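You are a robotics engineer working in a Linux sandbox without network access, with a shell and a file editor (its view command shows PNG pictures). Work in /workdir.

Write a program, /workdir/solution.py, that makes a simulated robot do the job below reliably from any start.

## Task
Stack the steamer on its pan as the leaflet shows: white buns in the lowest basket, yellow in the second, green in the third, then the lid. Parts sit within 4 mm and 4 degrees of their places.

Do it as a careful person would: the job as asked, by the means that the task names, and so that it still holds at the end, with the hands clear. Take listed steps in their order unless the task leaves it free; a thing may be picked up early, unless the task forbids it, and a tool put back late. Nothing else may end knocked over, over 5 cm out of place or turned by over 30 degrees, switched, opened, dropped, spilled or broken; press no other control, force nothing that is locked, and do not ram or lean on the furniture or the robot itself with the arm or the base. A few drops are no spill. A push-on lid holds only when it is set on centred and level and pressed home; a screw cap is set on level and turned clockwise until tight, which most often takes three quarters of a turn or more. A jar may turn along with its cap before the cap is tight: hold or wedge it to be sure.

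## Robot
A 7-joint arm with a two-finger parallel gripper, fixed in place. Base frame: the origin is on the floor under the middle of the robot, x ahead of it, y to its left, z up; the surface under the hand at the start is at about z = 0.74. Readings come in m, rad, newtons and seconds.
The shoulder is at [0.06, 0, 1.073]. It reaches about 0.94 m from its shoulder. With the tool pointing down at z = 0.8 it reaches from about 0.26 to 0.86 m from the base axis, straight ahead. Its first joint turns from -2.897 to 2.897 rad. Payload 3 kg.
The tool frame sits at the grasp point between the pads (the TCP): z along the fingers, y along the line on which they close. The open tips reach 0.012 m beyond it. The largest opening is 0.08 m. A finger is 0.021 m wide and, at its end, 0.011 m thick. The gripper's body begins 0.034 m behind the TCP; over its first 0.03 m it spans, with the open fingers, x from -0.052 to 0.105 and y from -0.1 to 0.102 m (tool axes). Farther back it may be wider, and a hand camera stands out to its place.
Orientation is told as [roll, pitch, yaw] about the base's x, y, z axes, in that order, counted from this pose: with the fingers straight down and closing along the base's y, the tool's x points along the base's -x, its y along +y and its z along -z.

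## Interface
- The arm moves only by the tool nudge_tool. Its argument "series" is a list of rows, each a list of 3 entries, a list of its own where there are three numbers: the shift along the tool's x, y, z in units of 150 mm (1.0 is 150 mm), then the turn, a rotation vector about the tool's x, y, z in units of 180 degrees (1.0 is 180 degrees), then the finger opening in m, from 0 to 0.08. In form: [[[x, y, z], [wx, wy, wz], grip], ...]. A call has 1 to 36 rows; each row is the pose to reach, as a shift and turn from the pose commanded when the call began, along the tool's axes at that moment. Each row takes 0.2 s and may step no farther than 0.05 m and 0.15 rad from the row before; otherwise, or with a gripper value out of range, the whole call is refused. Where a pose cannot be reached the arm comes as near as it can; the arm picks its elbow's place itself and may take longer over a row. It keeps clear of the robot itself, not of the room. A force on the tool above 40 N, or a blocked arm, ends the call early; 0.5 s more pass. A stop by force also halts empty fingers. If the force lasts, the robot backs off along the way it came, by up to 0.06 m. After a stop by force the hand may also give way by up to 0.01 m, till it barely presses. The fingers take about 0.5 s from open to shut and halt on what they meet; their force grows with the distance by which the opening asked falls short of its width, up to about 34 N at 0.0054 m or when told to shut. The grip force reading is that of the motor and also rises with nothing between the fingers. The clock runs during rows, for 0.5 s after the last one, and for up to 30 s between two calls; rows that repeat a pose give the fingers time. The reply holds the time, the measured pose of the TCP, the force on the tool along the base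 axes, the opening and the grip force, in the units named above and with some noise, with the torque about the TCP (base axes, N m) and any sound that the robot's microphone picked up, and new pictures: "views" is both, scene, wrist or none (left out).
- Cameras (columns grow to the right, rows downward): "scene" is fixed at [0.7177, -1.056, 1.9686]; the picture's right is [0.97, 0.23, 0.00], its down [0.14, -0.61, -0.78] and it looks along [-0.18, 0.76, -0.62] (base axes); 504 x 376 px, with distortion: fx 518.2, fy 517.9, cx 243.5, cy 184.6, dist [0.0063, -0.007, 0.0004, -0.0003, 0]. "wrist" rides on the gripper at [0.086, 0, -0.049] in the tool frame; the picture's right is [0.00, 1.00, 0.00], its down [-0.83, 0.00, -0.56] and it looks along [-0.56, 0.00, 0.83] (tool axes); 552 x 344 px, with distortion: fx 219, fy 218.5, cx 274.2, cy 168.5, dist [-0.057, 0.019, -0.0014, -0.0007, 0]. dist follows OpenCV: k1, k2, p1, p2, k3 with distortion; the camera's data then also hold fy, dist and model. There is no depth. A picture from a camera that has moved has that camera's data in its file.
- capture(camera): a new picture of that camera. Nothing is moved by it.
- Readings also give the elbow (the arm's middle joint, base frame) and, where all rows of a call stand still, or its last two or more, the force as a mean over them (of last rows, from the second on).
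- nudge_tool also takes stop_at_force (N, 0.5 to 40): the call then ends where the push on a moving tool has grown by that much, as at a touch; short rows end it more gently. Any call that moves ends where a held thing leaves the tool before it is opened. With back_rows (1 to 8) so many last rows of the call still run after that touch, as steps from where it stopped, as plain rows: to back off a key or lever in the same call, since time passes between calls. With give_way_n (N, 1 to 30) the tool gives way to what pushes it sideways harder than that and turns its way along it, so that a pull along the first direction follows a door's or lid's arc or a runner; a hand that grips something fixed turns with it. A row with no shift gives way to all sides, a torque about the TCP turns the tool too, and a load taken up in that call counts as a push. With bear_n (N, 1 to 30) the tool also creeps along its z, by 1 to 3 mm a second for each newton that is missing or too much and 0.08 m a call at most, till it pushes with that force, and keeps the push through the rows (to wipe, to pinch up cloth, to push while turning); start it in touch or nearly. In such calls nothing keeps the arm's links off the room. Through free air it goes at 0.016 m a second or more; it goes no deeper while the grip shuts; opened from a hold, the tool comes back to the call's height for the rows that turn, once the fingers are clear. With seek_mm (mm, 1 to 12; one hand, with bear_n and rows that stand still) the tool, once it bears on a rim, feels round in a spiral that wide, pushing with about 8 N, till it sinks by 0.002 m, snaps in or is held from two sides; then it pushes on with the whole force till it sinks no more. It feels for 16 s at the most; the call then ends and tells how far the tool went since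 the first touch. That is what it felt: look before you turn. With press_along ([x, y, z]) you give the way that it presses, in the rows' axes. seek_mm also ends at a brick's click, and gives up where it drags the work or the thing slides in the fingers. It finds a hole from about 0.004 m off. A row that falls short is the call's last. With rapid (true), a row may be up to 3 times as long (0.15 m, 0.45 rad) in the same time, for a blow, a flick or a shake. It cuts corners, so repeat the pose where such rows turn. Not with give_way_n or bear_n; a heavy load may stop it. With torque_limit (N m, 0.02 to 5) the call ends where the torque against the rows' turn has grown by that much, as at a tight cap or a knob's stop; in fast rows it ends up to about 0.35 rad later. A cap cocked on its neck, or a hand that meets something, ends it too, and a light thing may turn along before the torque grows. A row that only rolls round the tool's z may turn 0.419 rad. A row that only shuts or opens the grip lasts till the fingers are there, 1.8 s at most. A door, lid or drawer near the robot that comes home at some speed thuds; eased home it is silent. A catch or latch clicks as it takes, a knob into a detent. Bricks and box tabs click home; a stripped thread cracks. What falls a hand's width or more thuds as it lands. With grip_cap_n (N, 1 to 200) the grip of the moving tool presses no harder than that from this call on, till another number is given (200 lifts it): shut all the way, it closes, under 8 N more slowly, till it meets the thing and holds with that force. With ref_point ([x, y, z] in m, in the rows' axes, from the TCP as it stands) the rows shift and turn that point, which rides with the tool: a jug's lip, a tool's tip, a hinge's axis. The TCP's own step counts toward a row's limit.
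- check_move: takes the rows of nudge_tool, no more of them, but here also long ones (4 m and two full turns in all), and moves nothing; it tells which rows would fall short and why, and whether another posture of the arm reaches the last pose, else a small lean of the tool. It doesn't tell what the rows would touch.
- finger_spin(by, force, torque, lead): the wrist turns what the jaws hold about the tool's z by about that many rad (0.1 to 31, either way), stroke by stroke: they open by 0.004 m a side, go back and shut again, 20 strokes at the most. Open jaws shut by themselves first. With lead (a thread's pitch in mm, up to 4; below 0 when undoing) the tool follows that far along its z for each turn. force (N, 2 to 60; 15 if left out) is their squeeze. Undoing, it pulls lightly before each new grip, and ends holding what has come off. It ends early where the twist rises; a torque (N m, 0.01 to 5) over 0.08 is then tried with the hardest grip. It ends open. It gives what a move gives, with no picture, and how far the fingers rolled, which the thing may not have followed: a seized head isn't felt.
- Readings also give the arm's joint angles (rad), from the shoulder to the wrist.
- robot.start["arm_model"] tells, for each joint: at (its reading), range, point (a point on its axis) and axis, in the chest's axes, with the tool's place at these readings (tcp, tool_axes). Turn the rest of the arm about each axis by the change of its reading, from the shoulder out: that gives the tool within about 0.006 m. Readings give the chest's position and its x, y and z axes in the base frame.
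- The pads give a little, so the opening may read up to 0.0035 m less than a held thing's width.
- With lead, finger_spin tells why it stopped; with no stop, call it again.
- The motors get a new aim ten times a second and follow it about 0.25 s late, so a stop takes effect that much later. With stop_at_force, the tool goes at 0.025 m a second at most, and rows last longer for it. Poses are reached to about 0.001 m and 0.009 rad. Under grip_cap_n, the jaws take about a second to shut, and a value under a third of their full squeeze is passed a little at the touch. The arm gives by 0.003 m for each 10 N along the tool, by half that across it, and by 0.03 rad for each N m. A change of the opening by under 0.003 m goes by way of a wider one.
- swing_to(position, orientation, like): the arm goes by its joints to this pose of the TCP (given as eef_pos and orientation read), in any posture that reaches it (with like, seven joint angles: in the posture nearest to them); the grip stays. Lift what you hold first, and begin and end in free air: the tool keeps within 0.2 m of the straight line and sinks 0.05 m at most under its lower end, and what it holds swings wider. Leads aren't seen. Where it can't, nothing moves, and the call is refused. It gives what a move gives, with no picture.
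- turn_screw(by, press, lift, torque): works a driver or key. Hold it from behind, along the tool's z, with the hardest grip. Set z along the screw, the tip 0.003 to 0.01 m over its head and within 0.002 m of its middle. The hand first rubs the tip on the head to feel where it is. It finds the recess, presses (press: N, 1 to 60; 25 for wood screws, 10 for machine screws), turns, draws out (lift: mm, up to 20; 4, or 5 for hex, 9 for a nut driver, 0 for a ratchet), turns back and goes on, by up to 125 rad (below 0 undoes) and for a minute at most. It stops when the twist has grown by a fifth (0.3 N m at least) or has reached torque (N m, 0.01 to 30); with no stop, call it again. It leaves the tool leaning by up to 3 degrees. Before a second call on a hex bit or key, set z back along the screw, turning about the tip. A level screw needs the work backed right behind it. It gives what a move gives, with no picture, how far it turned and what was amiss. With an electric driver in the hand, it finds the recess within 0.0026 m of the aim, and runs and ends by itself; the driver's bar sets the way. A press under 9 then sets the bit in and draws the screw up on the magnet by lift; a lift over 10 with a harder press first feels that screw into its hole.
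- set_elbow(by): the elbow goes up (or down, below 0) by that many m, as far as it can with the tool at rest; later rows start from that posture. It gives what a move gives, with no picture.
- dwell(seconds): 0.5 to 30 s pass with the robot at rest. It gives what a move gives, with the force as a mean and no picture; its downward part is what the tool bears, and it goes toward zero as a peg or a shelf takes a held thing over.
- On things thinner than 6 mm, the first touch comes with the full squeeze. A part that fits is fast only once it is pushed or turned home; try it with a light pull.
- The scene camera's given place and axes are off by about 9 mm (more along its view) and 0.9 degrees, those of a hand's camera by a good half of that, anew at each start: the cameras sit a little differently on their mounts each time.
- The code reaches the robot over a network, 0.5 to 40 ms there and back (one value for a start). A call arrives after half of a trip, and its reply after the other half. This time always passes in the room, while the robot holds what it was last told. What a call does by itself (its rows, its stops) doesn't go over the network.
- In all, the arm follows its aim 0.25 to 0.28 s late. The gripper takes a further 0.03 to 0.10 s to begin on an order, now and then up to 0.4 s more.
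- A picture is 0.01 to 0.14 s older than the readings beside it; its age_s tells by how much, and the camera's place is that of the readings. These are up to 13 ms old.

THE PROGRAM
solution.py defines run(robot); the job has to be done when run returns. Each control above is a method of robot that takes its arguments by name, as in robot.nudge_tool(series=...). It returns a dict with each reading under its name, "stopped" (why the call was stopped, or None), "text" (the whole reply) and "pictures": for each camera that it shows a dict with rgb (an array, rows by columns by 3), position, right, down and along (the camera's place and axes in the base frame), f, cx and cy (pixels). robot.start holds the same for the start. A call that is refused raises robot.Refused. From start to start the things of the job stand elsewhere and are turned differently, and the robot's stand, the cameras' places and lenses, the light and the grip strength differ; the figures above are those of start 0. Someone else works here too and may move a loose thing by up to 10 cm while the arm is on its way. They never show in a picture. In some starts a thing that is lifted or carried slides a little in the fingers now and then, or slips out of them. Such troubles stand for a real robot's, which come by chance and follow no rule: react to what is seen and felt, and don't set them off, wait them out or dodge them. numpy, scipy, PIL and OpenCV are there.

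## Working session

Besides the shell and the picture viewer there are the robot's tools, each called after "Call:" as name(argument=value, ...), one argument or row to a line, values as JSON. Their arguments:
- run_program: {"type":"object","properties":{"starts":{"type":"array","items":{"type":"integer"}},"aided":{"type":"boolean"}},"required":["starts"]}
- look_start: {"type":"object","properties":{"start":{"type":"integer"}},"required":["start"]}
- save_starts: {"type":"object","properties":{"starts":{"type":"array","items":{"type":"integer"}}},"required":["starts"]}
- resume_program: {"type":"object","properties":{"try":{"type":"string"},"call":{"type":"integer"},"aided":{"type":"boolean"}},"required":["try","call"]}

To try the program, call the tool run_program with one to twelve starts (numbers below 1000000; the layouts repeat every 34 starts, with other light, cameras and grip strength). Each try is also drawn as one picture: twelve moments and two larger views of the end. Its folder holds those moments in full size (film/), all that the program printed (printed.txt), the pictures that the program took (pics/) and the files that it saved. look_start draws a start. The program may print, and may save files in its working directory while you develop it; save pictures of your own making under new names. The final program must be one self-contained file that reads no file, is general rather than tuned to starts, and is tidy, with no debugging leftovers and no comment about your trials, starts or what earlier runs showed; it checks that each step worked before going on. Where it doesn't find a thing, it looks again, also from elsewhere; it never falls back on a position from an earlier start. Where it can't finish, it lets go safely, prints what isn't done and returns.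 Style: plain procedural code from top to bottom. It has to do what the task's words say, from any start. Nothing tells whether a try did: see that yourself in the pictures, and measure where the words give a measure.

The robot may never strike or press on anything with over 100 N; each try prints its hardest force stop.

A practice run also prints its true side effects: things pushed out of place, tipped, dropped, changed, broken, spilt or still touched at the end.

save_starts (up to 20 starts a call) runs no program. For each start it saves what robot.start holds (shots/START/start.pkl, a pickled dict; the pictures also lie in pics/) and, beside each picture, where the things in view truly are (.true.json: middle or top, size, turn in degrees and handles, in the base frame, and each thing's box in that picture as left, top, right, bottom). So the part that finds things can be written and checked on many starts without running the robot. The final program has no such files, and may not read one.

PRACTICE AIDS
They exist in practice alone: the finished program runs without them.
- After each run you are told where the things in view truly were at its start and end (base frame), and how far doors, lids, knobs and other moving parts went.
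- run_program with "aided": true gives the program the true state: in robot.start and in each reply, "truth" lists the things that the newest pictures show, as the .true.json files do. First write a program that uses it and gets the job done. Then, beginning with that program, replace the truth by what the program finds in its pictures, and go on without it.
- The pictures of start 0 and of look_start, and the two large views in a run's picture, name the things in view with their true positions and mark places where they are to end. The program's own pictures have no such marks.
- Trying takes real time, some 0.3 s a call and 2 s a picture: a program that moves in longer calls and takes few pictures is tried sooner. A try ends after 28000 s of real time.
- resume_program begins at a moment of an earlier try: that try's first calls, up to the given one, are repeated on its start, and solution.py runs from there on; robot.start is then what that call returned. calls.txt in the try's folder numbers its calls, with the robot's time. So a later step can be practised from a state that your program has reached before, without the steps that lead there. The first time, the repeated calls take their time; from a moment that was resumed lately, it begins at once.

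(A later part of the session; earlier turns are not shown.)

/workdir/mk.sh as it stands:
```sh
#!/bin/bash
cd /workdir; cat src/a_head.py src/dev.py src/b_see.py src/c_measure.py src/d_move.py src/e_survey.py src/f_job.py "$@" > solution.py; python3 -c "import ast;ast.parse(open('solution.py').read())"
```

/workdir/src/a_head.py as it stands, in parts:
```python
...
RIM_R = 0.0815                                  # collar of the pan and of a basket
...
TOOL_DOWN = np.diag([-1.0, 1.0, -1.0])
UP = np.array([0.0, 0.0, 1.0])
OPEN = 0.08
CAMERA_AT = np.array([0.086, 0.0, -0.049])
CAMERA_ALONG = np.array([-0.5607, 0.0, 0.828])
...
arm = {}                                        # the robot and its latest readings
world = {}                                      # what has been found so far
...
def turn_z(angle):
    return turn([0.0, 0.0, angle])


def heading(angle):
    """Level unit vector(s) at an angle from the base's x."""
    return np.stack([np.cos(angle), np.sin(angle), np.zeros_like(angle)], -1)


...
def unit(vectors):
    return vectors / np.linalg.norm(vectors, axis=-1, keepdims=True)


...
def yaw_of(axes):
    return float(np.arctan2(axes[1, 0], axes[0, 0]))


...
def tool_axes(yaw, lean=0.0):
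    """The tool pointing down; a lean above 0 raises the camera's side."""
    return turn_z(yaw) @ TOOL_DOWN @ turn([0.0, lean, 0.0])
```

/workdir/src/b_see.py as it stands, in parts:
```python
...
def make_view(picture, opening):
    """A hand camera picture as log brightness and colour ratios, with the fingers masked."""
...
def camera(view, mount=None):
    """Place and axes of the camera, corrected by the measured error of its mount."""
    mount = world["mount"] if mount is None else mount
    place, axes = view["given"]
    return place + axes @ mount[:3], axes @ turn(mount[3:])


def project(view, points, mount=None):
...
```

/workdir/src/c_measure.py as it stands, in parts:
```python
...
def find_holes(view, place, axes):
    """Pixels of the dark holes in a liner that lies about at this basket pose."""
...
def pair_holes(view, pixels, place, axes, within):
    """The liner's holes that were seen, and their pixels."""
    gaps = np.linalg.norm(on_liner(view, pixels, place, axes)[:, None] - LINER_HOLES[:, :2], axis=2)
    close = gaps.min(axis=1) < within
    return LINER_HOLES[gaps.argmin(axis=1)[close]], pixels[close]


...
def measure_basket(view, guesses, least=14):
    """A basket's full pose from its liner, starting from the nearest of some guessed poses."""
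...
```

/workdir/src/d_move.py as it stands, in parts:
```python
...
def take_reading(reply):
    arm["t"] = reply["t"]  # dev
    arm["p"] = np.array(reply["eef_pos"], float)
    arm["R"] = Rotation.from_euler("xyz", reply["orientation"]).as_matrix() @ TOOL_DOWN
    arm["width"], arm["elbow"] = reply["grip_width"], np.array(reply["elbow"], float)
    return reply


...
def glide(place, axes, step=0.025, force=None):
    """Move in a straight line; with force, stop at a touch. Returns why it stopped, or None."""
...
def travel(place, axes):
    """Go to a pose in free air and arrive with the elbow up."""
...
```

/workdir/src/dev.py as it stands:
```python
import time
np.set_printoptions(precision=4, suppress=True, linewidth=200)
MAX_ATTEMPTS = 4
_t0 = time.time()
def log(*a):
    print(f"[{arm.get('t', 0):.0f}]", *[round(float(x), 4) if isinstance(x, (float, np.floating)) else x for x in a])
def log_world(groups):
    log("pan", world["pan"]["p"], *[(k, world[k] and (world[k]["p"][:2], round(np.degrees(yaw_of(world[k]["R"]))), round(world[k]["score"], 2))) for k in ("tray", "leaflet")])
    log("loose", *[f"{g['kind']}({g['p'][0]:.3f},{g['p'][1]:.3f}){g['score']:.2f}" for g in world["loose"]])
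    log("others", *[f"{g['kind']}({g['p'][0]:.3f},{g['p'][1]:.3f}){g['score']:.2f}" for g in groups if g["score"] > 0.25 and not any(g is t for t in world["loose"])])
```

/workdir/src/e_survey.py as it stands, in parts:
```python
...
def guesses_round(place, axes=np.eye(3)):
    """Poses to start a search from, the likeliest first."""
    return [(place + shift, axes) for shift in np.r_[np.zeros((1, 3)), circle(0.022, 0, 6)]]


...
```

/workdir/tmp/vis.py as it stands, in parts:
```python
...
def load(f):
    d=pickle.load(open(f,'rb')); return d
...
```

```bash
cd /workdir; cut -c1-260 runs/009_start1/printed.txt | grep -v ' path ' | head -150
```

```text
[24] pan [ 0.3793 -0.2447  0.74  ] ('tray', (array([ 0.4968, -0.4622]), 0, 0.92)) ('leaflet', (array([ 0.7243, -0.2397]), 1, 0.88))
[24] loose basket(0.617,-0.028)0.87 basket(0.426,-0.038)0.58 basket(0.486,0.214)0.53 lid(0.608,-0.241)1.00 green(0.449,-0.384)1.00 green(0.338,-0.523)1.00 green(0.663,-0.369)1.00 yellow(0.429,-0.462)1.00 yellow(0.324,-0.612)1.00 yellow(0.683,-0.524)1.00 white(
[24] others pan(0.379,-0.245)0.72 white(0.617,-0.027)0.36 white(0.973,-0.175)0.33 yellow(0.698,-0.495)0.33 white(0.398,0.553)0.27
[56] calibration 5 [-0.0006  0.0015 -0.0074 -0.0013  0.0034 -0.0003  0.6191 -0.0255  0.7413 -0.4804] 0.1161
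[56] pan [ 0.3798 -0.2455  0.7413] ('tray', (array([ 0.4998, -0.4605]), 0, 0.96)) ('leaflet', (array([ 0.7248, -0.2405]), 0, 0.9))
[56] loose basket(0.618,-0.026)0.92 basket(0.426,-0.036)0.62 basket(0.484,0.218)0.56 lid(0.610,-0.241)1.00 green(0.451,-0.383)1.00 green(0.339,-0.523)1.00 green(0.666,-0.369)1.00 yellow(0.431,-0.463)1.00 yellow(0.326,-0.614)1.00 yellow(0.688,-0.526)1.00 white(
[56] others pan(0.380,-0.246)0.73 white(0.617,-0.026)0.44 white(0.980,-0.173)0.33 white(0.394,0.563)0.26
[70] pan [ 0.3804 -0.2436  0.7413] 0.9722
[70] handles 175.0 0.8841
[74] elbow 0.0698 0.0492
[83] elbow 0.0509 0.0509
[90] elbow 0.0629 0.0299
[90] grip basket 1.29 [0.0374 0.0648 0.039 ] 150.0 11.4592 0.036
[93] seen basket [ 0.4254 -0.0351  0.741 ] moved [-0.0003 -0.0003 -0.    ]
[93] grip basket 1.1347 [-0.013   0.0737  0.039 ] -170.0 11.4592 0.036
[96] seen basket [ 0.4258 -0.0356  0.7411] moved [ 0.0004 -0.0006  0.    ]
[106] closed 0.0136 [-0.0009 -0.0008  0.0003]
[108] held basket [0.0009 0.0004 0.0004] [-0.0185 -0.0149 -0.9811]
[112] held basket [ 0.002  -0.0001  0.0001] [0.0341 0.1274 0.0231]
[120] stopped stopped in row 16: the force on the tool changed by as much as was asked; the commanded pose now lies on the row's line, as far along as the tool got [ 0.454  -0.2379  0.8424] [0.5, -0.7, 0.8]
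[120] touch stopped in row 16: the force on the tool changed by as much as was asked; the commanded pose now lies on the row's line, as far along as the tool got [ 0.0003  0.0002 -0.0001]
[127] placed basket [0.0004 0.0003 0.    ] 0.332
[127] grip white 0.6653 [0.    0.    0.015] -140.0 0.0 0.066
[133] bun white [ 0.3431 -0.3975  0.7413] 1.0
[133] seen white [ 0.3431 -0.3975  0.7413] moved [ 0.0006 -0.0017  0.    ]
[133] grip white 0.3274 [-0.0031 -0.0026  0.015 ] -140.0 0.0 0.066
[135] bun white [ 0.3431 -0.3977  0.7413] 0.9722
[135] seen white [ 0.3431 -0.3977  0.7413] moved [-0.     -0.0001  0.    ]
[145] closed 0.0467 [-0.0002 -0.0001  0.0005]
[147] bun white [ 0.3433 -0.3976  0.8117] 0.9512
[147] held white [0.0001 0.0001 0.0004] [0. 0. 0.]
[151] top [-0.0003  0.      0.0003]
[151] bun white [ 0.4166 -0.2458  0.8779] 0.9268
[151] held white [ 0.0003  0.0008 -0.0004] [0. 0. 0.]
[161] stopped stopped in row 16: the force on the tool changed by as much as was asked; the commanded pose now lies on the row's line, as far along as the tool got [ 0.4137 -0.2463  0.8293] [0.3, -0.8, 0.6]
[161] touch stopped in row 16: the force on the tool changed by as much as was asked; the commanded pose now lies on the row's line, as far along as the tool got [0.0003 0.001  0.0001]
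[167] bun white [ 0.4194 -0.2471  0.8137] 0.9028
[167] inspect white [0.0014 0.0012 0.    ]
[167] bun white [ 0.3601 -0.2108  0.8137] 0.4028
[167] inspect white None
[167] bun white [ 0.3581 -0.278   0.8137] 0.4028
[167] inspect white None
[167] grip white 0.2167 [0.    0.    0.015] 180.0 0.0 0.066
[171] bun white [ 0.5817 -0.4279  0.7453] 0.9583
[171] seen white [ 0.5817 -0.4279  0.7453] moved [-0.0008 -0.0002  0.    ]
[171] grip white 0.1216 [0.    0.    0.015] 180.0 0.0 0.066
[173] bun white [ 0.5818 -0.4279  0.7453] 0.9722
[173] seen white [ 0.5818 -0.4279  0.7453] moved [0. 0. 0.]
[185] closed 0.047 [-0.0002 -0.0006 -0.0009]
[187] bun white [ 0.5819 -0.4269  0.8161] 0.878
[187] held white [ 0.      0.0006 -0.0006] [0. 0. 0.]
[192] top [-0.      0.0004  0.0002]
[192] bun white [ 0.3657 -0.2085  0.88  ] 0.625
[192] held white [ 0.003   0.0001 -0.001 ] [0. 0. 0.]
[199] stopped stopped in row 15: the force on the tool changed by as much as was asked; the commanded pose now lies on the row's line, as far along as the tool got [ 0.3659 -0.2161  0.8284] [-0.4, 0.6, 0.1]
[199] touch stopped in row 15: the force on the tool changed by as much as was asked; the commanded pose now lies on the row's line, as far along as the tool got [-0.0004 -0.0009  0.0022]
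[205] bun white [ 0.4187 -0.2468  0.8137] 0.9167
[205] inspect white [0.0015 0.0011 0.    ]
[205] bun white [ 0.3666 -0.215   0.8137] 1.0
[205] inspect white [ 0.0011 -0.0034  0.    ]
[205] bun white [ 0.3532 -0.262   0.8137] 0.4861
[205] inspect white None
[205] grip white 1.577 [0.    0.    0.015] 120.0 0.0 0.066
[208] bun white [ 0.3658 -0.214   0.8137] 0.6667
[208] seen white [ 0.3658 -0.214   0.8137] moved [-0.0008  0.0011  0.    ]
[208] grip white 1.6313 [0.    0.    0.016] 120.0 5.7296 0.066
[210] bun white [ 0.3658 -0.2143  0.8137] 0.7083
[210] seen white [ 0.3658 -0.2143  0.8137] moved [ 0.0001 -0.0003  0.    ]
[215] stopped stopped in row 8: the force on the tool changed by as much as was asked; the commanded pose now lies on the row's line, as far along as the tool got [ 0.3659 -0.2141  0.842 ] [0.2, -0.9, 1.2]
Trying again: the fingers met something on the way to the white bun.
[240] pan [ 0.3804 -0.2436  0.7413] ('tray', (array([ 0.5004, -0.4611]), 0, 0.97)) ('leaflet', (array([ 0.7254, -0.2386]), 1, 0.92))
[240] loose basket(0.617,-0.025)0.93 basket(0.483,0.219)0.60 lid(0.611,-0.240)1.00 green(0.451,-0.384)1.00 green(0.339,-0.522)1.00 green(0.666,-0.369)1.00 yellow(0.430,-0.462)1.00 yellow(0.326,-0.614)1.00 yellow(0.687,-0.526)1.00 white(0.643,-0.630)1.00 white(
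[240] others white(0.618,-0.025)0.44 white(0.968,-0.213)0.31
[240] grip white 2.2877 [0.     0.     0.0181] -50.0 22.9183 0.066
[258] bun white [ 0.6449 -0.6313  0.7413] 1.0
[258] seen white [ 0.6449 -0.6313  0.7413] moved [ 0.0015 -0.0017  0.    ]
[258] grip white 2.0671 [-0.0026  0.0031  0.0181] -50.0 22.9183 0.066
[260] bun white [ 0.6452 -0.6311  0.7413] 0.9861
[260] seen white [ 0.6452 -0.6311  0.7413] moved [0.0003 0.0001 0.    ]
[272] closed 0.0469 [-0.0002 -0.0001 -0.0004]
[274] bun white [ 0.6461 -0.6315  0.8118] 0.8837
[274] held white [ 0.001  -0.0019 -0.0012] [0. 0. 0.]
[282] top None
Trying again: the stack is not where it was.
[282] aside 1.2971 [ 0.4508 -0.079   0.7411]
[289] bun white [ 0.4515 -0.0779  0.81  ] 0.4884
[289] held not seen
[298] stopped stopped in row 15: the force on the tool changed by as much as was asked; the commanded pose now lies on the row's line, as far along as the tool got [ 0.4564 -0.0774  0.759 ] [0.1, -0.1, -0.8]
[298] touch stopped in row 15: the force on the tool changed by as much as was asked; the commanded pose now lies on the row's line, as far along as the tool got [0.0008 0.0002 0.0016]
[326] pan [ 0.3804 -0.2436  0.7413] ('tray', (array([ 0.5004, -0.4611]), 0, 0.97)) ('leaflet', (array([ 0.7254, -0.2386]), 1, 0.92))
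[326] loose basket(0.619,-0.026)0.91 basket(0.484,0.215)0.47 lid(0.611,-0.241)1.00 green(0.339,-0.524)1.00 green(0.451,-0.383)1.00 green(0.666,-0.369)1.00 yellow(0.431,-0.462)1.00 yellow(0.326,-0.614)1.00 yellow(0.688,-0.525)1.00 white(0.452,-0.075)0.97 white(
[326] others white(0.618,-0.027)0.38 white(1.044,-0.257)0.33
[326] grip white 0.4903 [0.    0.    0.016] -170.0 5.7296 0.066
[342] bun white [ 0.4525 -0.0756  0.7413] 1.0
[342] seen white [ 0.4525 -0.0756  0.7413] moved [ 0.0005 -0.0004  0.    ]
[342] grip white 0.4531 [0.    0.    0.016] -160.0 5.7296 0.066
[344] bun white [ 0.4526 -0.0761  0.7413] 0.9861
[344] seen white [ 0.4526 -0.0761  0.7413] moved [ 0.     -0.0005  0.    ]
[355] closed 0.0469 [-0.0003  0.0009  0.0005]
[357] bun white [ 0.451  -0.0753  0.8121] 0.8974
[357] held white [ 0.0004  0.0014 -0.0008] [0. 0. 0.]
[362] top [-0.0001 -0.      0.0002]
[362] bun white [ 0.3667 -0.2087  0.8791] 0.9231
[362] held white [0.0018 0.0009 0.0007] [0. 0. 0.]
[365] stopped stopped in row 9: the force on the tool changed by as much as was asked; the commanded pose now lies on the row's line, as far along as the tool got [ 0.3656 -0.2131  0.8619] [-1.3, 0.8, 0.9]
[365] touch stopped in row 9: the force on the tool changed by as much as was asked; the commanded pose now lies on the row's line, as far along as the tool got [0.0001 0.0011 0.0321]
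[368] top [-0.0004 -0.     -0.    ]
[368] bun white [ 0.3657 -0.2119  0.8791] 0.8974
[368] held white [ 0.0002 -0.0001 -0.0001] [0. 0. 0.]
[370] stopped stopped in row 9: the force on the tool changed by as much as was asked; the commanded pose now lies on the row's line, as far along as the tool got [ 0.3662 -0.2132  0.8618] [0.2, -0.3, 0.4]
[370] touch stopped in row 9: the force on the tool changed by as much as was asked; the commanded pose now lies on the row's line, as far along as the tool got [0.0006 0.0011 0.0321]
[374] top [-0.0003  0.0004 -0.    ]
[374] bun white [ 0.3651 -0.2114  0.8798] 0.8974
[374] held white [ 0.0002 -0.     -0.0001] [0. 0. 0.]
[376] stopped stopped in row 9: the force on the tool changed by as much as was asked; the commanded pose now lies on the row's line, as far along as the tool got [ 0.365  -0.2145  0.8617] [0.6, 0.5, 0.5]
[376] touch stopped in row 9: the force on the tool changed by as much as was asked; the commanded pose now lies on the row's line, as far along as the tool got [-0.0007 -0.0001  0.0321]
Trying again: the white bun does not go down.
[378] aside 1.4031 [ 0.4508 -0.079   0.7411]
[383] bun white [ 0.4522 -0.078   0.8068] 0.9231
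[383] held white [-0.002  -0.0007 -0.0002] [0. 0. 0.]
[393] stopped stopped in row 15: the force on the tool changed by as much as was asked; the commanded pose now lies on the row's line, as far along as the tool got [ 0.4521 -0.08    0.7574] [0.3, -0.5, 1.7]
[393] touch stopped in row 15: the force on the tool changed by as much as was asked; the commanded pose now lies on the row's line, as far along as the tool got [ 0.0006 -0.0006  0.0003]
[420] pan [ 0.3804 -0.2436  0.7413] ('tray', (array([ 0.5004, -0.4611]), 0, 0.97)) ('leaflet', (array([ 0.7254, -0.2386]), 1, 0.91))
[420] loose basket(0.618,-0.026)0.92 basket(0.484,0.217)0.56 lid(0.610,-0.240)1.00 green(0.451,-0.384)1.00 green(0.339,-0.523)1.00 green(0.666,-0.370)1.00 yellow(0.431,-0.462)1.00 yellow(0.326,-0.614)1.00 yellow(0.689,-0.526)1.00 white(0.450,-0.077)0.95 white(
[420] others white(0.618,-0.027)0.41
[420] grip white 0.4919 [0.    0.    0.016] -170.0 5.7296 0.066
[438] bun white [ 0.4516 -0.0788  0.7413] 1.0
[438] seen white [ 0.4516 -0.0788  0.7413] moved [ 0.0012 -0.0018  0.    ]
[438] grip white 0.4667 [0.    0.    0.016] -170.0 5.7296 0.066
[440] bun white [ 0.4519 -0.0792  0.7413] 0.9722
[440] seen white [ 0.4519 -0.0792  0.7413] moved [ 0.0003 -0.0003  0.    ]
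[449] closed 0.0469 [ 0.0002 -0.0002  0.0001]
[451] bun white [ 0.4514 -0.0787  0.8119] 0.9
[451] held white [ 0.0006  0.0003 -0.0005] [0. 0. 0.]
[456] top [-0.0004 -0.0001 -0.0001]
[456] bun white [ 0.3657 -0.211   0.8793] 0.9
[456] held white [0.0019 0.0008 0.0001] [0. 0. 0.]
[458] stopped stopped in row 9: the force on the tool changed by as much as was asked; the commanded pose now lies on the row's line, as far along as the tool got [ 0.3657 -0.2124  0.8616] [-0.5, 0.2, 3.6]
[458] touch stopped in row 9: the force on the tool changed by as much as was asked; the commanded pose now lies on the row's line, as far along as the tool got [-0.      0.0019  0.0324]
[461] top [-0.0004 -0.0001  0.0001]
[461] bun white [ 0.3657 -0.2101  0.8782] 0.925
[461] held white [-0.0003  0.0001  0.0003] [0. 0. 0.]
[464] stopped stopped in row 9: the force on the tool changed by as much as was asked; the commanded pose now lies on the row's line, as far along as the tool got [ 0.3659 -0.2152  0.8616] [0.4, -0.6, 1.0]
[464] touch stopped in row 9: the force on the tool changed by as much as was asked; the commanded pose now lies on the row's line, as far along as the tool got [ 0.0003 -0.0011  0.0321]
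[467] top [-0.0003  0.     -0.0001]
[467] bun white [ 0.3649 -0.2114  0.8784] 0.925
[467] held white [ 0.0004  0.0002 -0.0001] [0. 0. 0.]
[470] stopped stopped in row 9: the force on the tool changed by as much as was asked; the commanded pose now lies on the row's line, as far along as the tool got [ 0.3661 -0.2142  0.8616] [0.1, -1.0, 0.6]
[470] touch stopped in row 9: the force on the tool changed by as much as was asked; the commanded pose now lies on the row's line, as far along as the tool got [0.0005 0.0003 0.0322]
Trying again: the white bun does not go down.
```

```bash
cd /workdir; head -c 1500 runs/009_start1/calls.txt | tail -c 600; echo; awk '/capture/{printf "%s | ", $0}' runs/009_start1/calls.txt | cut -c1-2500; ls runs/009_start1/pics | grep png | tr '\n' ' '
```

```text
 nudge_tool
48 102.4 s nudge_tool
49 103.3 s nudge_tool
50 104.3 s nudge_tool
51 105.2 s nudge_tool
52 106.5 s nudge_tool
53 108.4 s nudge_tool
54 108.5 s capture
55 112.4 s nudge_tool
56 112.5 s capture
57 115.7 s nudge_tool
58 116.7 s nudge_tool
59 120.4 s nudge_tool
60 121.8 s nudge_tool
61 123.7 s nudge_tool
62 125.2 s nudge_tool
63 127.0 s nudge_tool
64 127.0 s capture
65 133.2 s nudge_tool
66 133.2 s capture
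67 135.3 s nudge_tool
68 135.3 s capture
69 136.7 s nudge_tool
70 137.6 s nudge_tool
71 138.6 s nudge_tool
72 139.5 s nudge_tool
73 142.0 s nudge_tool
74 142.9 s nudge_tool
75 145.1 
2 2.2 s capture | 4 7.4 s capture | 6 10.2 s capture | 8 12.9 s capture | 10 15.1 s capture | 12 18.1 s capture | 14 21.1 s capture | 16 24.1 s capture | 18 39.3 s capture | 20 44.0 s capture | 22 48.6 s capture | 24 52.6 s capture | 26 56.0 s capture | 28 70.1 s capture | 31 74.4 s capture | 33 78.2 s capture | 36 82.9 s capture | 39 90.3 s capture | 41 92.8 s capture | 43 95.6 s capture | 54 108.5 s capture | 56 112.5 s capture | 64 127.0 s capture | 66 133.2 s capture | 68 135.3 s capture | 77 147.0 s capture | 79 150.9 s capture | 89 167.1 s capture | 91 170.9 s capture | 93 173.1 s capture | 104 187.1 s capture | 106 191.8 s capture | 113 204.9 s capture | 115 207.7 s capture | 117 209.8 s capture | 125 220.2 s capture | 127 223.4 s capture | 129 226.2 s capture | 131 228.9 s capture | 133 231.1 s capture | 135 234.1 s capture | 137 237.1 s capture | 139 240.0 s capture | 142 257.5 s capture | 144 259.8 s capture | 155 274.0 s capture | 158 282.3 s capture | 160 289.2 s capture | 169 305.0 s capture | 171 308.8 s capture | 173 311.5 s capture | 175 314.3 s capture | 177 316.6 s capture | 179 319.6 s capture | 181 322.5 s capture | 183 325.5 s capture | 185 341.6 s capture | 187 343.9 s capture | 197 357.4 s capture | 199 362.4 s capture | 203 368.0 s capture | 207 373.6 s capture | 211 383.4 s capture | 221 400.2 s capture | 223 403.8 s capture | 225 406.6 s capture | 227 409.4 s capture | 229 411.6 s capture | 231 414.5 s capture | 233 417.5 s capture | 235 420.5 s capture | 237 437.8 s capture | 239 439.9 s capture | 247 451.3 s capture | 249 455.8 s capture | 253 461.4 s capture | 257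 467.0 s capture | 
000_scene.png 000_wrist.png 002_wrist.png 005_wrist.png 007_wrist.png 010_wrist.png 012_wrist.png 015_wrist.png 017_wrist.png 020_wrist.png 023_wrist.png 025_wrist.png 028_wrist.png 030_wrist.png 033_wrist.png 036_wrist.png 039_wrist.png 042_wrist.png 045_wrist.png 049_wrist.png 051_wrist.png 054_wrist.png 067_wrist.png 069_wrist.png 079_wrist.png 082_wrist.png 084_wrist.png 094_wrist.png 097_wrist.png 108_wrist.png 111_wrist.png 113_wrist.png 125_wrist.png 128_wrist.png 136_wrist.png 138_wrist.png 140_wrist.png 149_wrist.png 151_wrist.png 153_wrist.png 156_wrist.png 158_wrist.png 160_wrist.png 162_wrist.png 164_wrist.png 168_wrist.png 170_wrist.png 182_wrist.png 185_wrist.png 188_wrist.png 198_wrist.png 200_wrist.png 202_wrist.png 204_wrist.png 206_wrist.png 208_wrist.png 211_wrist.png 213_wrist.png 216_wrist.png 218_wrist.png 228_wrist.png 231_wrist.png 235_wrist.png 239_wrist.png 244_wrist.png 254_wrist.png 257_wrist.png 259_wrist.png 261_wrist.png 263_wrist.png 265_wrist.png 267_wrist.png 269_wrist.png 272_wrist.png 274_wrist.png 282_wrist.png 284_wrist.png 289_wrist.png 293_wrist.png 
```

```bash
cd /workdir; cat > tmp/m.py <<'E'
import sys,cv2,numpy as np
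d=sys.argv[1]; ims=[]
for n in sys.argv[2:]:
    im=cv2.imread(f'runs/{d}/pics/{int(n):03d}_wrist.png'); cv2.putText(im,n,(5,20),0,0.7,(0,0,255),2); ims.append(im)
c=2 if len(ims)<=4 else 3
while len(ims)%c: ims.append(ims[0]*0)
cv2.imwrite('tmp/a.png',np.vstack([np.hstack(ims[i:i+c]) for i in range(0,len(ims),c)]))
E
python3 tmp/m.py 009_start1 39 42 45 49 67 69 125 128 136
```

```text
(no output)
```

View /workdir/tmp/a.png

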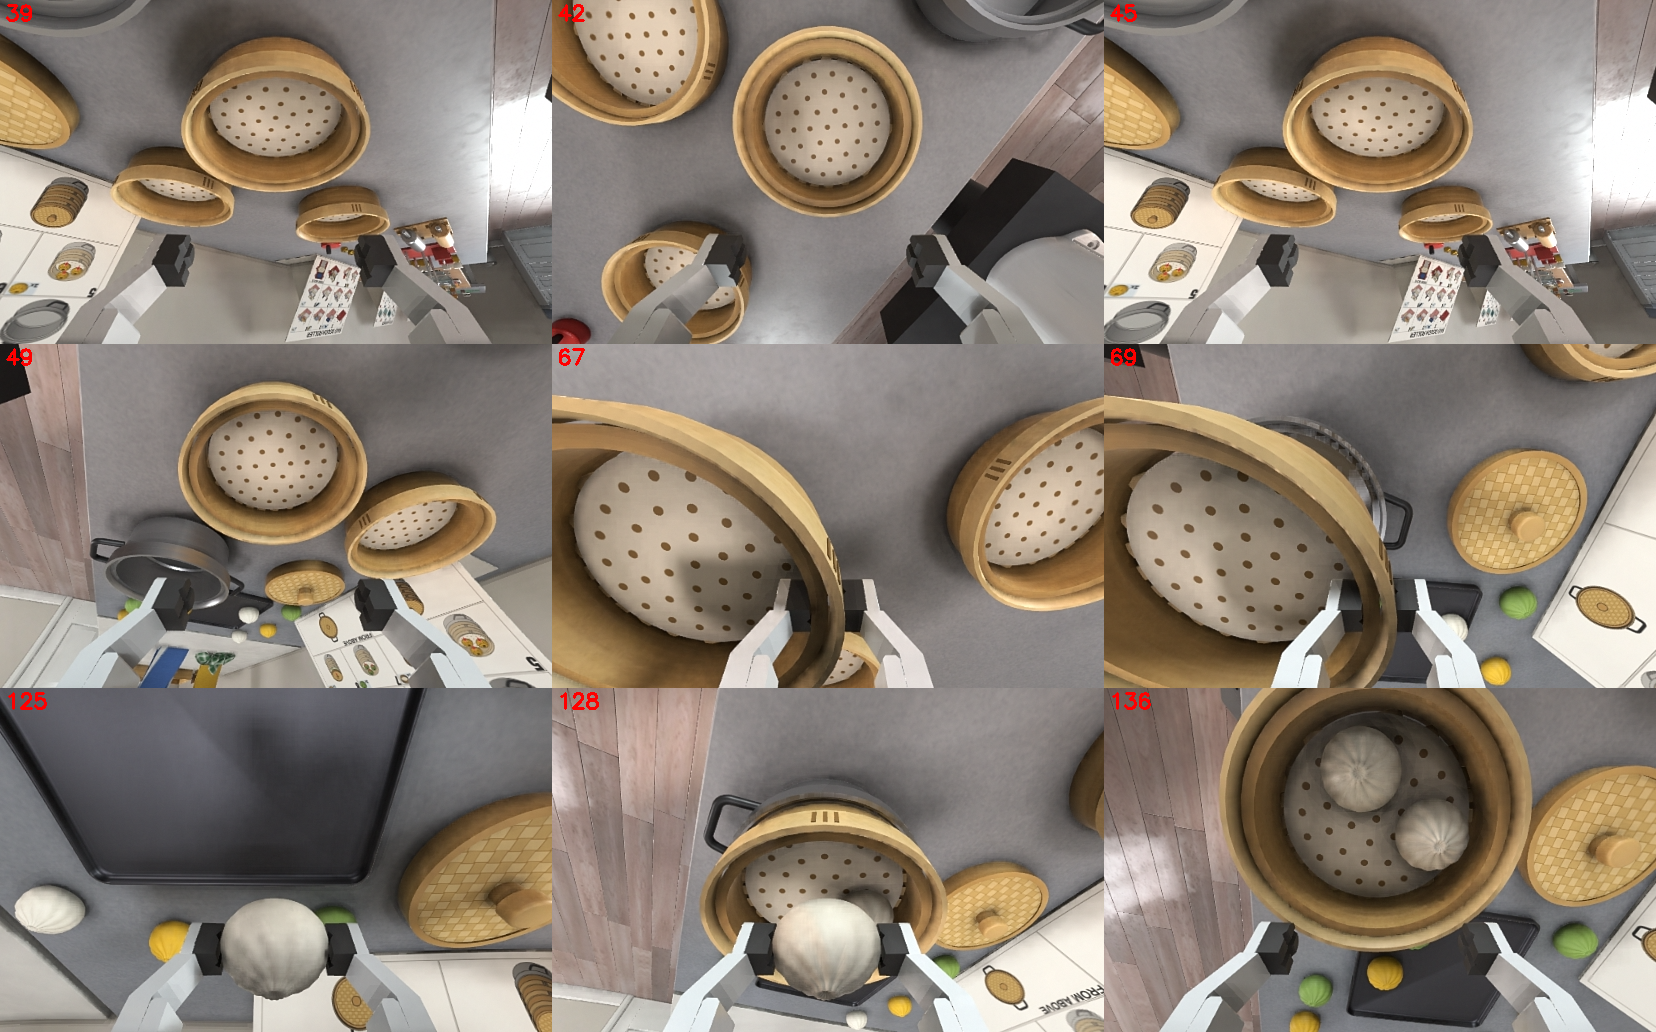

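```bash
cd /workdir; cat > tmp/common.py <<'E'
import sys,glob,pickle,time,json; sys.path.insert(0,'/workdir/tmp')
from truth import truth
exec(''.join(open('/workdir/src/'+f).read() for f in ('a_head.py','dev.py','b_see.py','c_measure.py','d_move.py','e_survey.py','f_job.py')))
arm['shoulder']=np.array([0.06,0,1.073])
world.update(mount=np.zeros(6), table=0.74, pan=None, tray=None, leaflet=None, loose=[], stack=[], laid=[], spots=[], missed=[])
def pic(run,n):
    d=json.load(open(f'/workdir/runs/{run}/pics/{n:03d}_wrist.json')); d['rgb']=cv2.imread(f'/workdir/runs/{run}/pics/{n:03d}_wrist.png')[...,::-1].copy(); return d
def V(run,n,op=0.08):
    p=pic(run,n); v=make_view(p,op); v['rgb']=p['rgb']; return v
def nums(run): return sorted(int(f.split('/')[-1][:-10]) for f in glob.glob(f'/workdir/runs/{run}/pics/*_wrist.png'))
def calib(run):
    import re
    l=[l for l in open(f'/workdir/runs/{run}/printed.txt') if 'calibration' in l][-1]
    x=np.array(l.split('[')[2].split(']')[0].split(),float); world.update(mount=x[:6],table=x[8]); return x
E
cat > tmp/t1.py <<'E'
exec(open('tmp/common.py').read())
run='009_start1'; calib(run)
rows=[]
for n in (25,28,30,33,39,45,49):
    v=V(run,n); 
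    for c,y in (((0.4258,-0.0356),-84.6),((0.619,-0.0255),93)):
        p=np.array([*c,0.741]); a=np.radians(np.arange(0,360,0.4)+y)
        P=p+RIM_R*heading(a)[None]+np.linspace(0.054,0.032,24)[:,None,None]*UP
        im=cv2.remap(v['rgb'],project(v,P).astype(np.float32),None,cv2.INTER_CUBIC)
        face=(unit(camera(v)[0]-P[0])*heading(a)).sum(1)>0.0
        im[:,~face]=0; im[0,::75]=255; im[1,::75]=255
        rows.append(im)
cv2.imwrite('tmp/a.png',np.vstack(rows[0::2]+rows[1::2])[...,::-1])
E
python3 tmp/t1.py; python3 -c "
import cv2
a=cv2.imread('/workdir/tmp/leaf.png'); print(a.shape)"
```

```text
(2900, 4200, 3)
```

View /workdir/tmp/a.png

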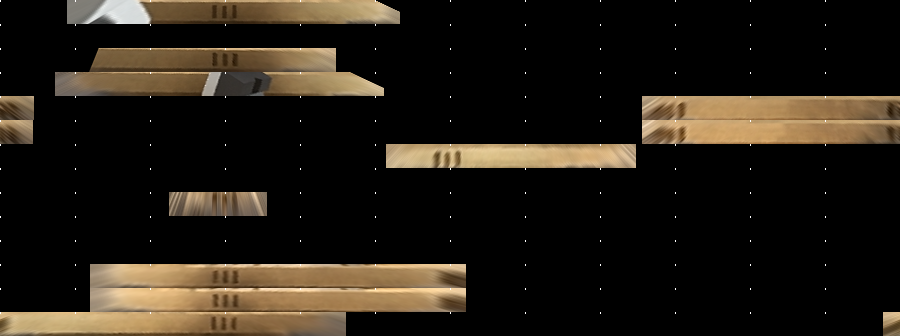

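View /workdir/tmp/leaf.png

```text
read_image /workdir/tmp/leaf.png failed: ret.returncode=1, ret.stderr=b'convert: the picture is 4200x2900 pixels; each side may be at most 4096\n'
```

```bash
cd /workdir; cat > tmp/probe.py <<'E'

def run(robot):
    arm.update(robot=robot, grip=OPEN, held=None)
    take_reading(robot.start)
    arm["shoulder"] = np.array(robot.start["chest position"]) + robot.start["arm_model"]["point"][0]
    world.update(mount=np.zeros(6), table=0.74, pan=None, tray=None, leaflet=None, loose=[], stack=[], laid=[], spots=[], missed=[])
    first=True
    for p,yaw in (((0.55,-0.4,0.95),0.0),((0.38,-0.2,0.93),1.5),((0.45,0.1,0.95),-0.5)):
        p=np.array(p); R=tool_axes(yaw)
        travel(p,R); log('travel',(arm['p']-p)*1000, Rotation.from_matrix(arm['R']@R.T).as_rotvec())
        r=robot.capture(camera='wrist'); pc=r['pictures']['wrist']
        if first: print({k:v for k,v in r.items() if k!='pictures'},[k for k in pc]); first=False
        log('cam',(np.array(pc['position'])-(p+R@CAMERA_AT))*1000,pc.get('age_s'))
        for i in range(3):
            take_reading(robot.dwell(seconds=0.5)); log('dwell',(arm['p']-p)*1000, Rotation.from_matrix(arm['R']@R.T).as_rotvec())
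        r=robot.capture(camera='wrist'); pc=r['pictures']['wrist']
        log('cam',(np.array(pc['position'])-(p+R@CAMERA_AT))*1000,pc.get('age_s'))
        for i in range(3):
            glide(p,R); log('glide',(arm['p']-p)*1000, Rotation.from_matrix(arm['R']@R.T).as_rotvec())
        take_reading(robot.dwell(seconds=0.5)); log('dwell',(arm['p']-p)*1000)
E
./mk.sh tmp/probe.py
```

```text
(no output)
```

Call:
run_program(
  starts=[1],
)

```text
start 1: the program ran to its end; ended at 31 s after 30 calls; force stops 0; side effects: none; picture: runs/010_start1/film.png
truly, at the start (base frame, m): steamer pan middle [0.379, -0.245, 0.775], turned -95.0 degrees; steamer basket middle [0.425, -0.037, 0.766], turned -85.0 degrees; white bun middle [0.343, -0.398, 0.756], turned 121.0 degrees; white bun middle [0.582, -0.429, 0.76], turned -156.0 degrees; white bun middle [0.644, -0.632, 0.756], turned -87.0 degrees; steamer basket middle [0.481, 0.218, 0.766], turned -132.0 degrees; yellow bun middle [0.43, -0.465, 0.76], turned -73.0 degrees; yellow bun middle [0.326, -0.618, 0.756], turned -60.0 degrees; yellow bun middle [0.69, -0.529, 0.756], turned 85.0 degrees; steamer basket middle [0.618, -0.027, 0.766], turned 93.0 degrees; green bun middle [0.339, -0.526, 0.756], turned -105.0 degrees; green bun middle [0.45, -0.386, 0.76], turned -96.0 degrees; green bun middle [0.667, -0.372, 0.756], turned -123.0 degrees; woven lid middle [0.611, -0.243, 0.763], turned -89.0 degrees; leaflet middle [0.819, -0.238, 0.873], turned -89.0 degrees
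truly, at the end (base frame, m): steamer pan middle [0.379, -0.245, 0.775], turned -95.0 degrees; steamer basket middle [0.425, -0.037, 0.766], turned -85.0 degrees; white bun middle [0.343, -0.398, 0.756], turned 121.0 degrees; white bun middle [0.582, -0.429, 0.76], turned -156.0 degrees; white bun middle [0.644, -0.632, 0.756], turned -87.0 degrees; steamer basket middle [0.481, 0.218, 0.766], turned -132.0 degrees; yellow bun middle [0.43, -0.465, 0.76], turned -73.0 degrees; yellow bun middle [0.326, -0.618, 0.756], turned -60.0 degrees; yellow bun middle [0.69, -0.529, 0.756], turned 85.0 degrees; steamer basket middle [0.618, -0.027, 0.766], turned 93.0 degrees; green bun middle [0.339, -0.526, 0.756], turned -105.0 degrees; green bun middle [0.45, -0.386, 0.76], turned -96.0 degrees; green bun middle [0.667, -0.372, 0.756], turned -123.0 degrees; woven lid middle [0.611, -0.243, 0.763], turned -89.0 degrees; handwheel middle [0.61, 0.435, 0.761], turned -90.0 degrees
[0] path None None 0.214
[3] travel [-1.  -1.2  0.5] [0. 0. 0.]
{'stopped': None, 'text': 'taken', 'taken': ''} ['position', 'right', 'down', 'along', 'f', 'cx', 'cy', 'fy', 'dist', 'model', 'age_s', 'rgb']
[3] cam [ 0.1 -0.2  0.3] 0.075
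[4] dwell [-1.1 -1.1  0.4] [0. 0. 0.]
[5] dwell [-1.1 -1.1  0.4] [0. 0. 0.]
[6] dwell [-1.1 -1.1  0.4] [0. 0. 0.]
[6] cam [-0.   0.   0.3] 0.079
[7] glide [ 0.9  0.8 -0.2] [0. 0. 0.]
[8] glide [-0.5  0.1 -0.2] [0. 0. 0.]
[9] glide [-0.4  0.2 -0.2] [0. 0. 0.]
[10] dwell [-0.4  0.2 -0.2]
[10] path None None 0.194
[13] travel [0.6 0.4 0.8] [-0.0001 -0.002  -0.001 ]
[13] cam [1.4834 1.6846 1.    ] 0.078
[14] dwell [0.7 0.4 0.7] [-0.0001 -0.002  -0.001 ]
[15] dwell [0.7 0.4 0.7] [-0.0001 -0.002  -0.001 ]
[16] dwell [0.7 0.4 0.7] [-0.0001 -0.002  -0.001 ]
[16] cam [1.4834 1.5846 0.9   ] 0.072
[17] glide [ 0.2 -0.5  0.1] [-0.0001 -0.002  -0.001 ]
[18] glide [ 0.2 -0.5  0.1] [-0.0001 -0.002  -0.001 ]
[19] glide [-0.1  0.1 -0.6] [ 0.0045  0.0067 -0.001 ]
[20] dwell [-0.1  0.2 -0.6]
[20] path None None 0.1932
[24] travel [-1.7  1.1 -0.2] [-0.0018 -0.0013  0.003 ]
[24] cam [-0.6279  2.4694 -0.5   ] 0.071
[26] dwell [-1.6  1.  -0.4] [-0.0009  0.0005  0.003 ]
[27] dwell [-1.6  1.  -0.3] [-0.0009  0.0005  0.003 ]
[28] dwell [-1.6  1.  -0.3] [-0.0009  0.0005  0.003 ]
[28] cam [-0.6279  2.2694 -0.6   ] 0.076
[28] glide [ 0.2  0.  -0.3] [-0.0009  0.0005  0.003 ]
[30] glide [ 0.1  0.  -0.2] [-0.0018 -0.0013  0.003 ]
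[30] glide [0.  0.  0.6] [-0.0027 -0.0008 -0.006 ]
[31] dwell [-0.1  0.1  0.6]
```

```bash
cd /workdir; cat > tmp/t2.py <<'E'
exec(open('tmp/common.py').read())
to_camera = np.array([[0, 1, 0], [-CAMERA_ALONG[2], 0, CAMERA_ALONG[0]], CAMERA_ALONG])
D=[pickle.load(open(f'runs/006_start1/c{k}.pkl','rb')) for k in range(12)]
for d in D:
    v=make_view(d['pic'],0.08); p,A=v['given']
    print((p-d['p']-d['R']@CAMERA_AT)*1000, Rotation.from_matrix(A@to_camera@d['R'].T).as_rotvec(), np.degrees(yaw_of(d['R'])).round())
for mode in (0,1,2):
    world['mount']=np.zeros(6); looks=[]
    for d in D:
        v=make_view(d['pic'],0.08); p,A=v['given']
        if mode==1: v['given']=(d['p']+A@to_camera@CAMERA_AT,A)
        if mode==2: v['given']=(d['p']+d['R']@CAMERA_AT,d['R']@to_camera.T)
        pose=measure_basket(v,guesses_round(np.array([.425,-.037,.74]),turn_z(np.radians(-85))))
        looks.append((v,*pair_holes(v,find_holes(v,*pose),*pose,0.001)))
    def errors(x):
        misses = [project(view, x[6:9] + holes @ turn_z(x[9]).T, x[:6]) - seen for view, holes, seen in looks]
        return np.r_[np.concatenate(misses).ravel(), 30 * x[:6]]
    fit = least_squares(errors, np.r_[np.zeros(6), .425,-.037,.74,np.radians(-85)], loss="soft_l1", f_scale=0.3, x_scale=0.01)
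    print(mode,fit.x,np.degrees(fit.x[9]),fit.fun.std())
import pickle
for s in range(8):
    d=pickle.load(open(f'shots/{s}/start.pkl','rb')); R=Rotation.from_euler("xyz", d["orientation"]).as_matrix() @ TOOL_DOWN
    v=make_view(d['pictures']['wrist'],0.08); p,A=v['given']
    print(s,(p-d['eef_pos']-R@CAMERA_AT)*1000,Rotation.from_matrix(A@to_camera@R.T).as_rotvec(),d['orientation'])
E
python3 tmp/t2.py
```

```text
[ 1.12    1.0551 -0.1512] [ 0.0009 -0.0022 -0.0009] -180.0
[1.1889 1.274  0.0861] [-0.0009 -0.0014  0.0012] -180.0
[ 0.9466  1.198  -0.1417] [-0.0013 -0.0017  0.0009] 180.0
[ 0.9904  0.9402 -0.0576] [ 0.002  -0.0009 -0.0003] -134.0
[ 0.8009  1.466  -0.1061] [ 0.002   0.0003 -0.0007] -88.0
[1.1656 1.1501 0.1152] [0.001  0.0001 0.0011] -42.0
[ 1.084   1.4284 -0.0341] [-0.      0.0027  0.0007] -0.0
[ 0.9441  1.4272 -0.1032] [ 0.0012 -0.0003 -0.0006] -88.0
[ 1.2449  1.2871 -0.2933] [ 0.0012 -0.0019  0.0003] -158.0
[ 1.2324  0.9975 -0.1577] [-0.0013 -0.0005 -0.0007] 134.0
[ 1.0313  1.358  -0.0827] [-0.0023 -0.0006 -0.0005] 88.0
[ 0.9873  1.5383 -0.0702] [-0.0028  0.0002  0.0007] 88.0
0 [-0.0001  0.0008 -0.0063 -0.0031  0.002  -0.0116  0.4259 -0.0357  0.74   -1.4764] -84.59067879054213 0.13056110095437157
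1 [-0.0002  0.0005 -0.0063 -0.005   0.0021 -0.0092  0.4249 -0.0369  0.7401 -1.4787] -84.72265844055676 0.09530731110147289
2 [ 0.0001  0.0006 -0.0063 -0.0058  0.0007 -0.0083  0.4249 -0.0369  0.7401 -1.4799] -84.79124049770076 0.14928554712967226
0 [0.1 1.6 0. ] [-0.0006  0.     -0.    ] [0.0, 0.0, 0.0]
1 [0.9 1.3 0.2] [ 0.0001 -0.0019  0.0006] [0.0, 0.0, 0.0]
2 [ 1.6 -0.1 -0.1] [ 0.0011 -0.0016  0.0001] [0.0, 0.0, 0.0]
3 [ 0.8    -0.898  -0.1999] [ 0.0018 -0.0011  0.0008] [-0.002, 0.0, 0.0]
4 [-1.  -1.5 -0.2] [-0.0011 -0.0047  0.001 ] [0.0, 0.0, 0.0]
5 [-1.2  0.3 -0.1] [ 0.     -0.0015 -0.0007] [0.0, 0.0, 0.0]
6 [ 0.2 -1.5  0. ] [-0.     -0.0024 -0.0011] [0.0, 0.0, 0.0]
7 [ 1.7 -0.1 -0.1] [ 0.0006 -0.0018  0.0016] [0.0, 0.0, 0.0]
```

```bash
cd /workdir; python3 tmp/m.py 009_start1 138 140 149 182 185 188; ls runs/009_start1/film; sed -n 115,126p runs/009_start1/calls.txt
```

```text
00_0s.png
01_18s.png
02_56s.png
03_89s.png
04_108s.png
05_142s.png
06_171s.png
07_215s.png
08_269s.png
09_323s.png
10_404s.png
11_471s.png
115 207.7 s capture
116 209.7 s nudge_tool
117 209.8 s capture
118 211.4 s nudge_tool
119 212.3 s nudge_tool
120 213.2 s nudge_tool
121 215.3 s nudge_tool
122 217.3 s nudge_tool
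123 218.6 s nudge_tool
124 220.2 s nudge_tool
125 220.2 s capture
126 223.4 s nudge_tool
```

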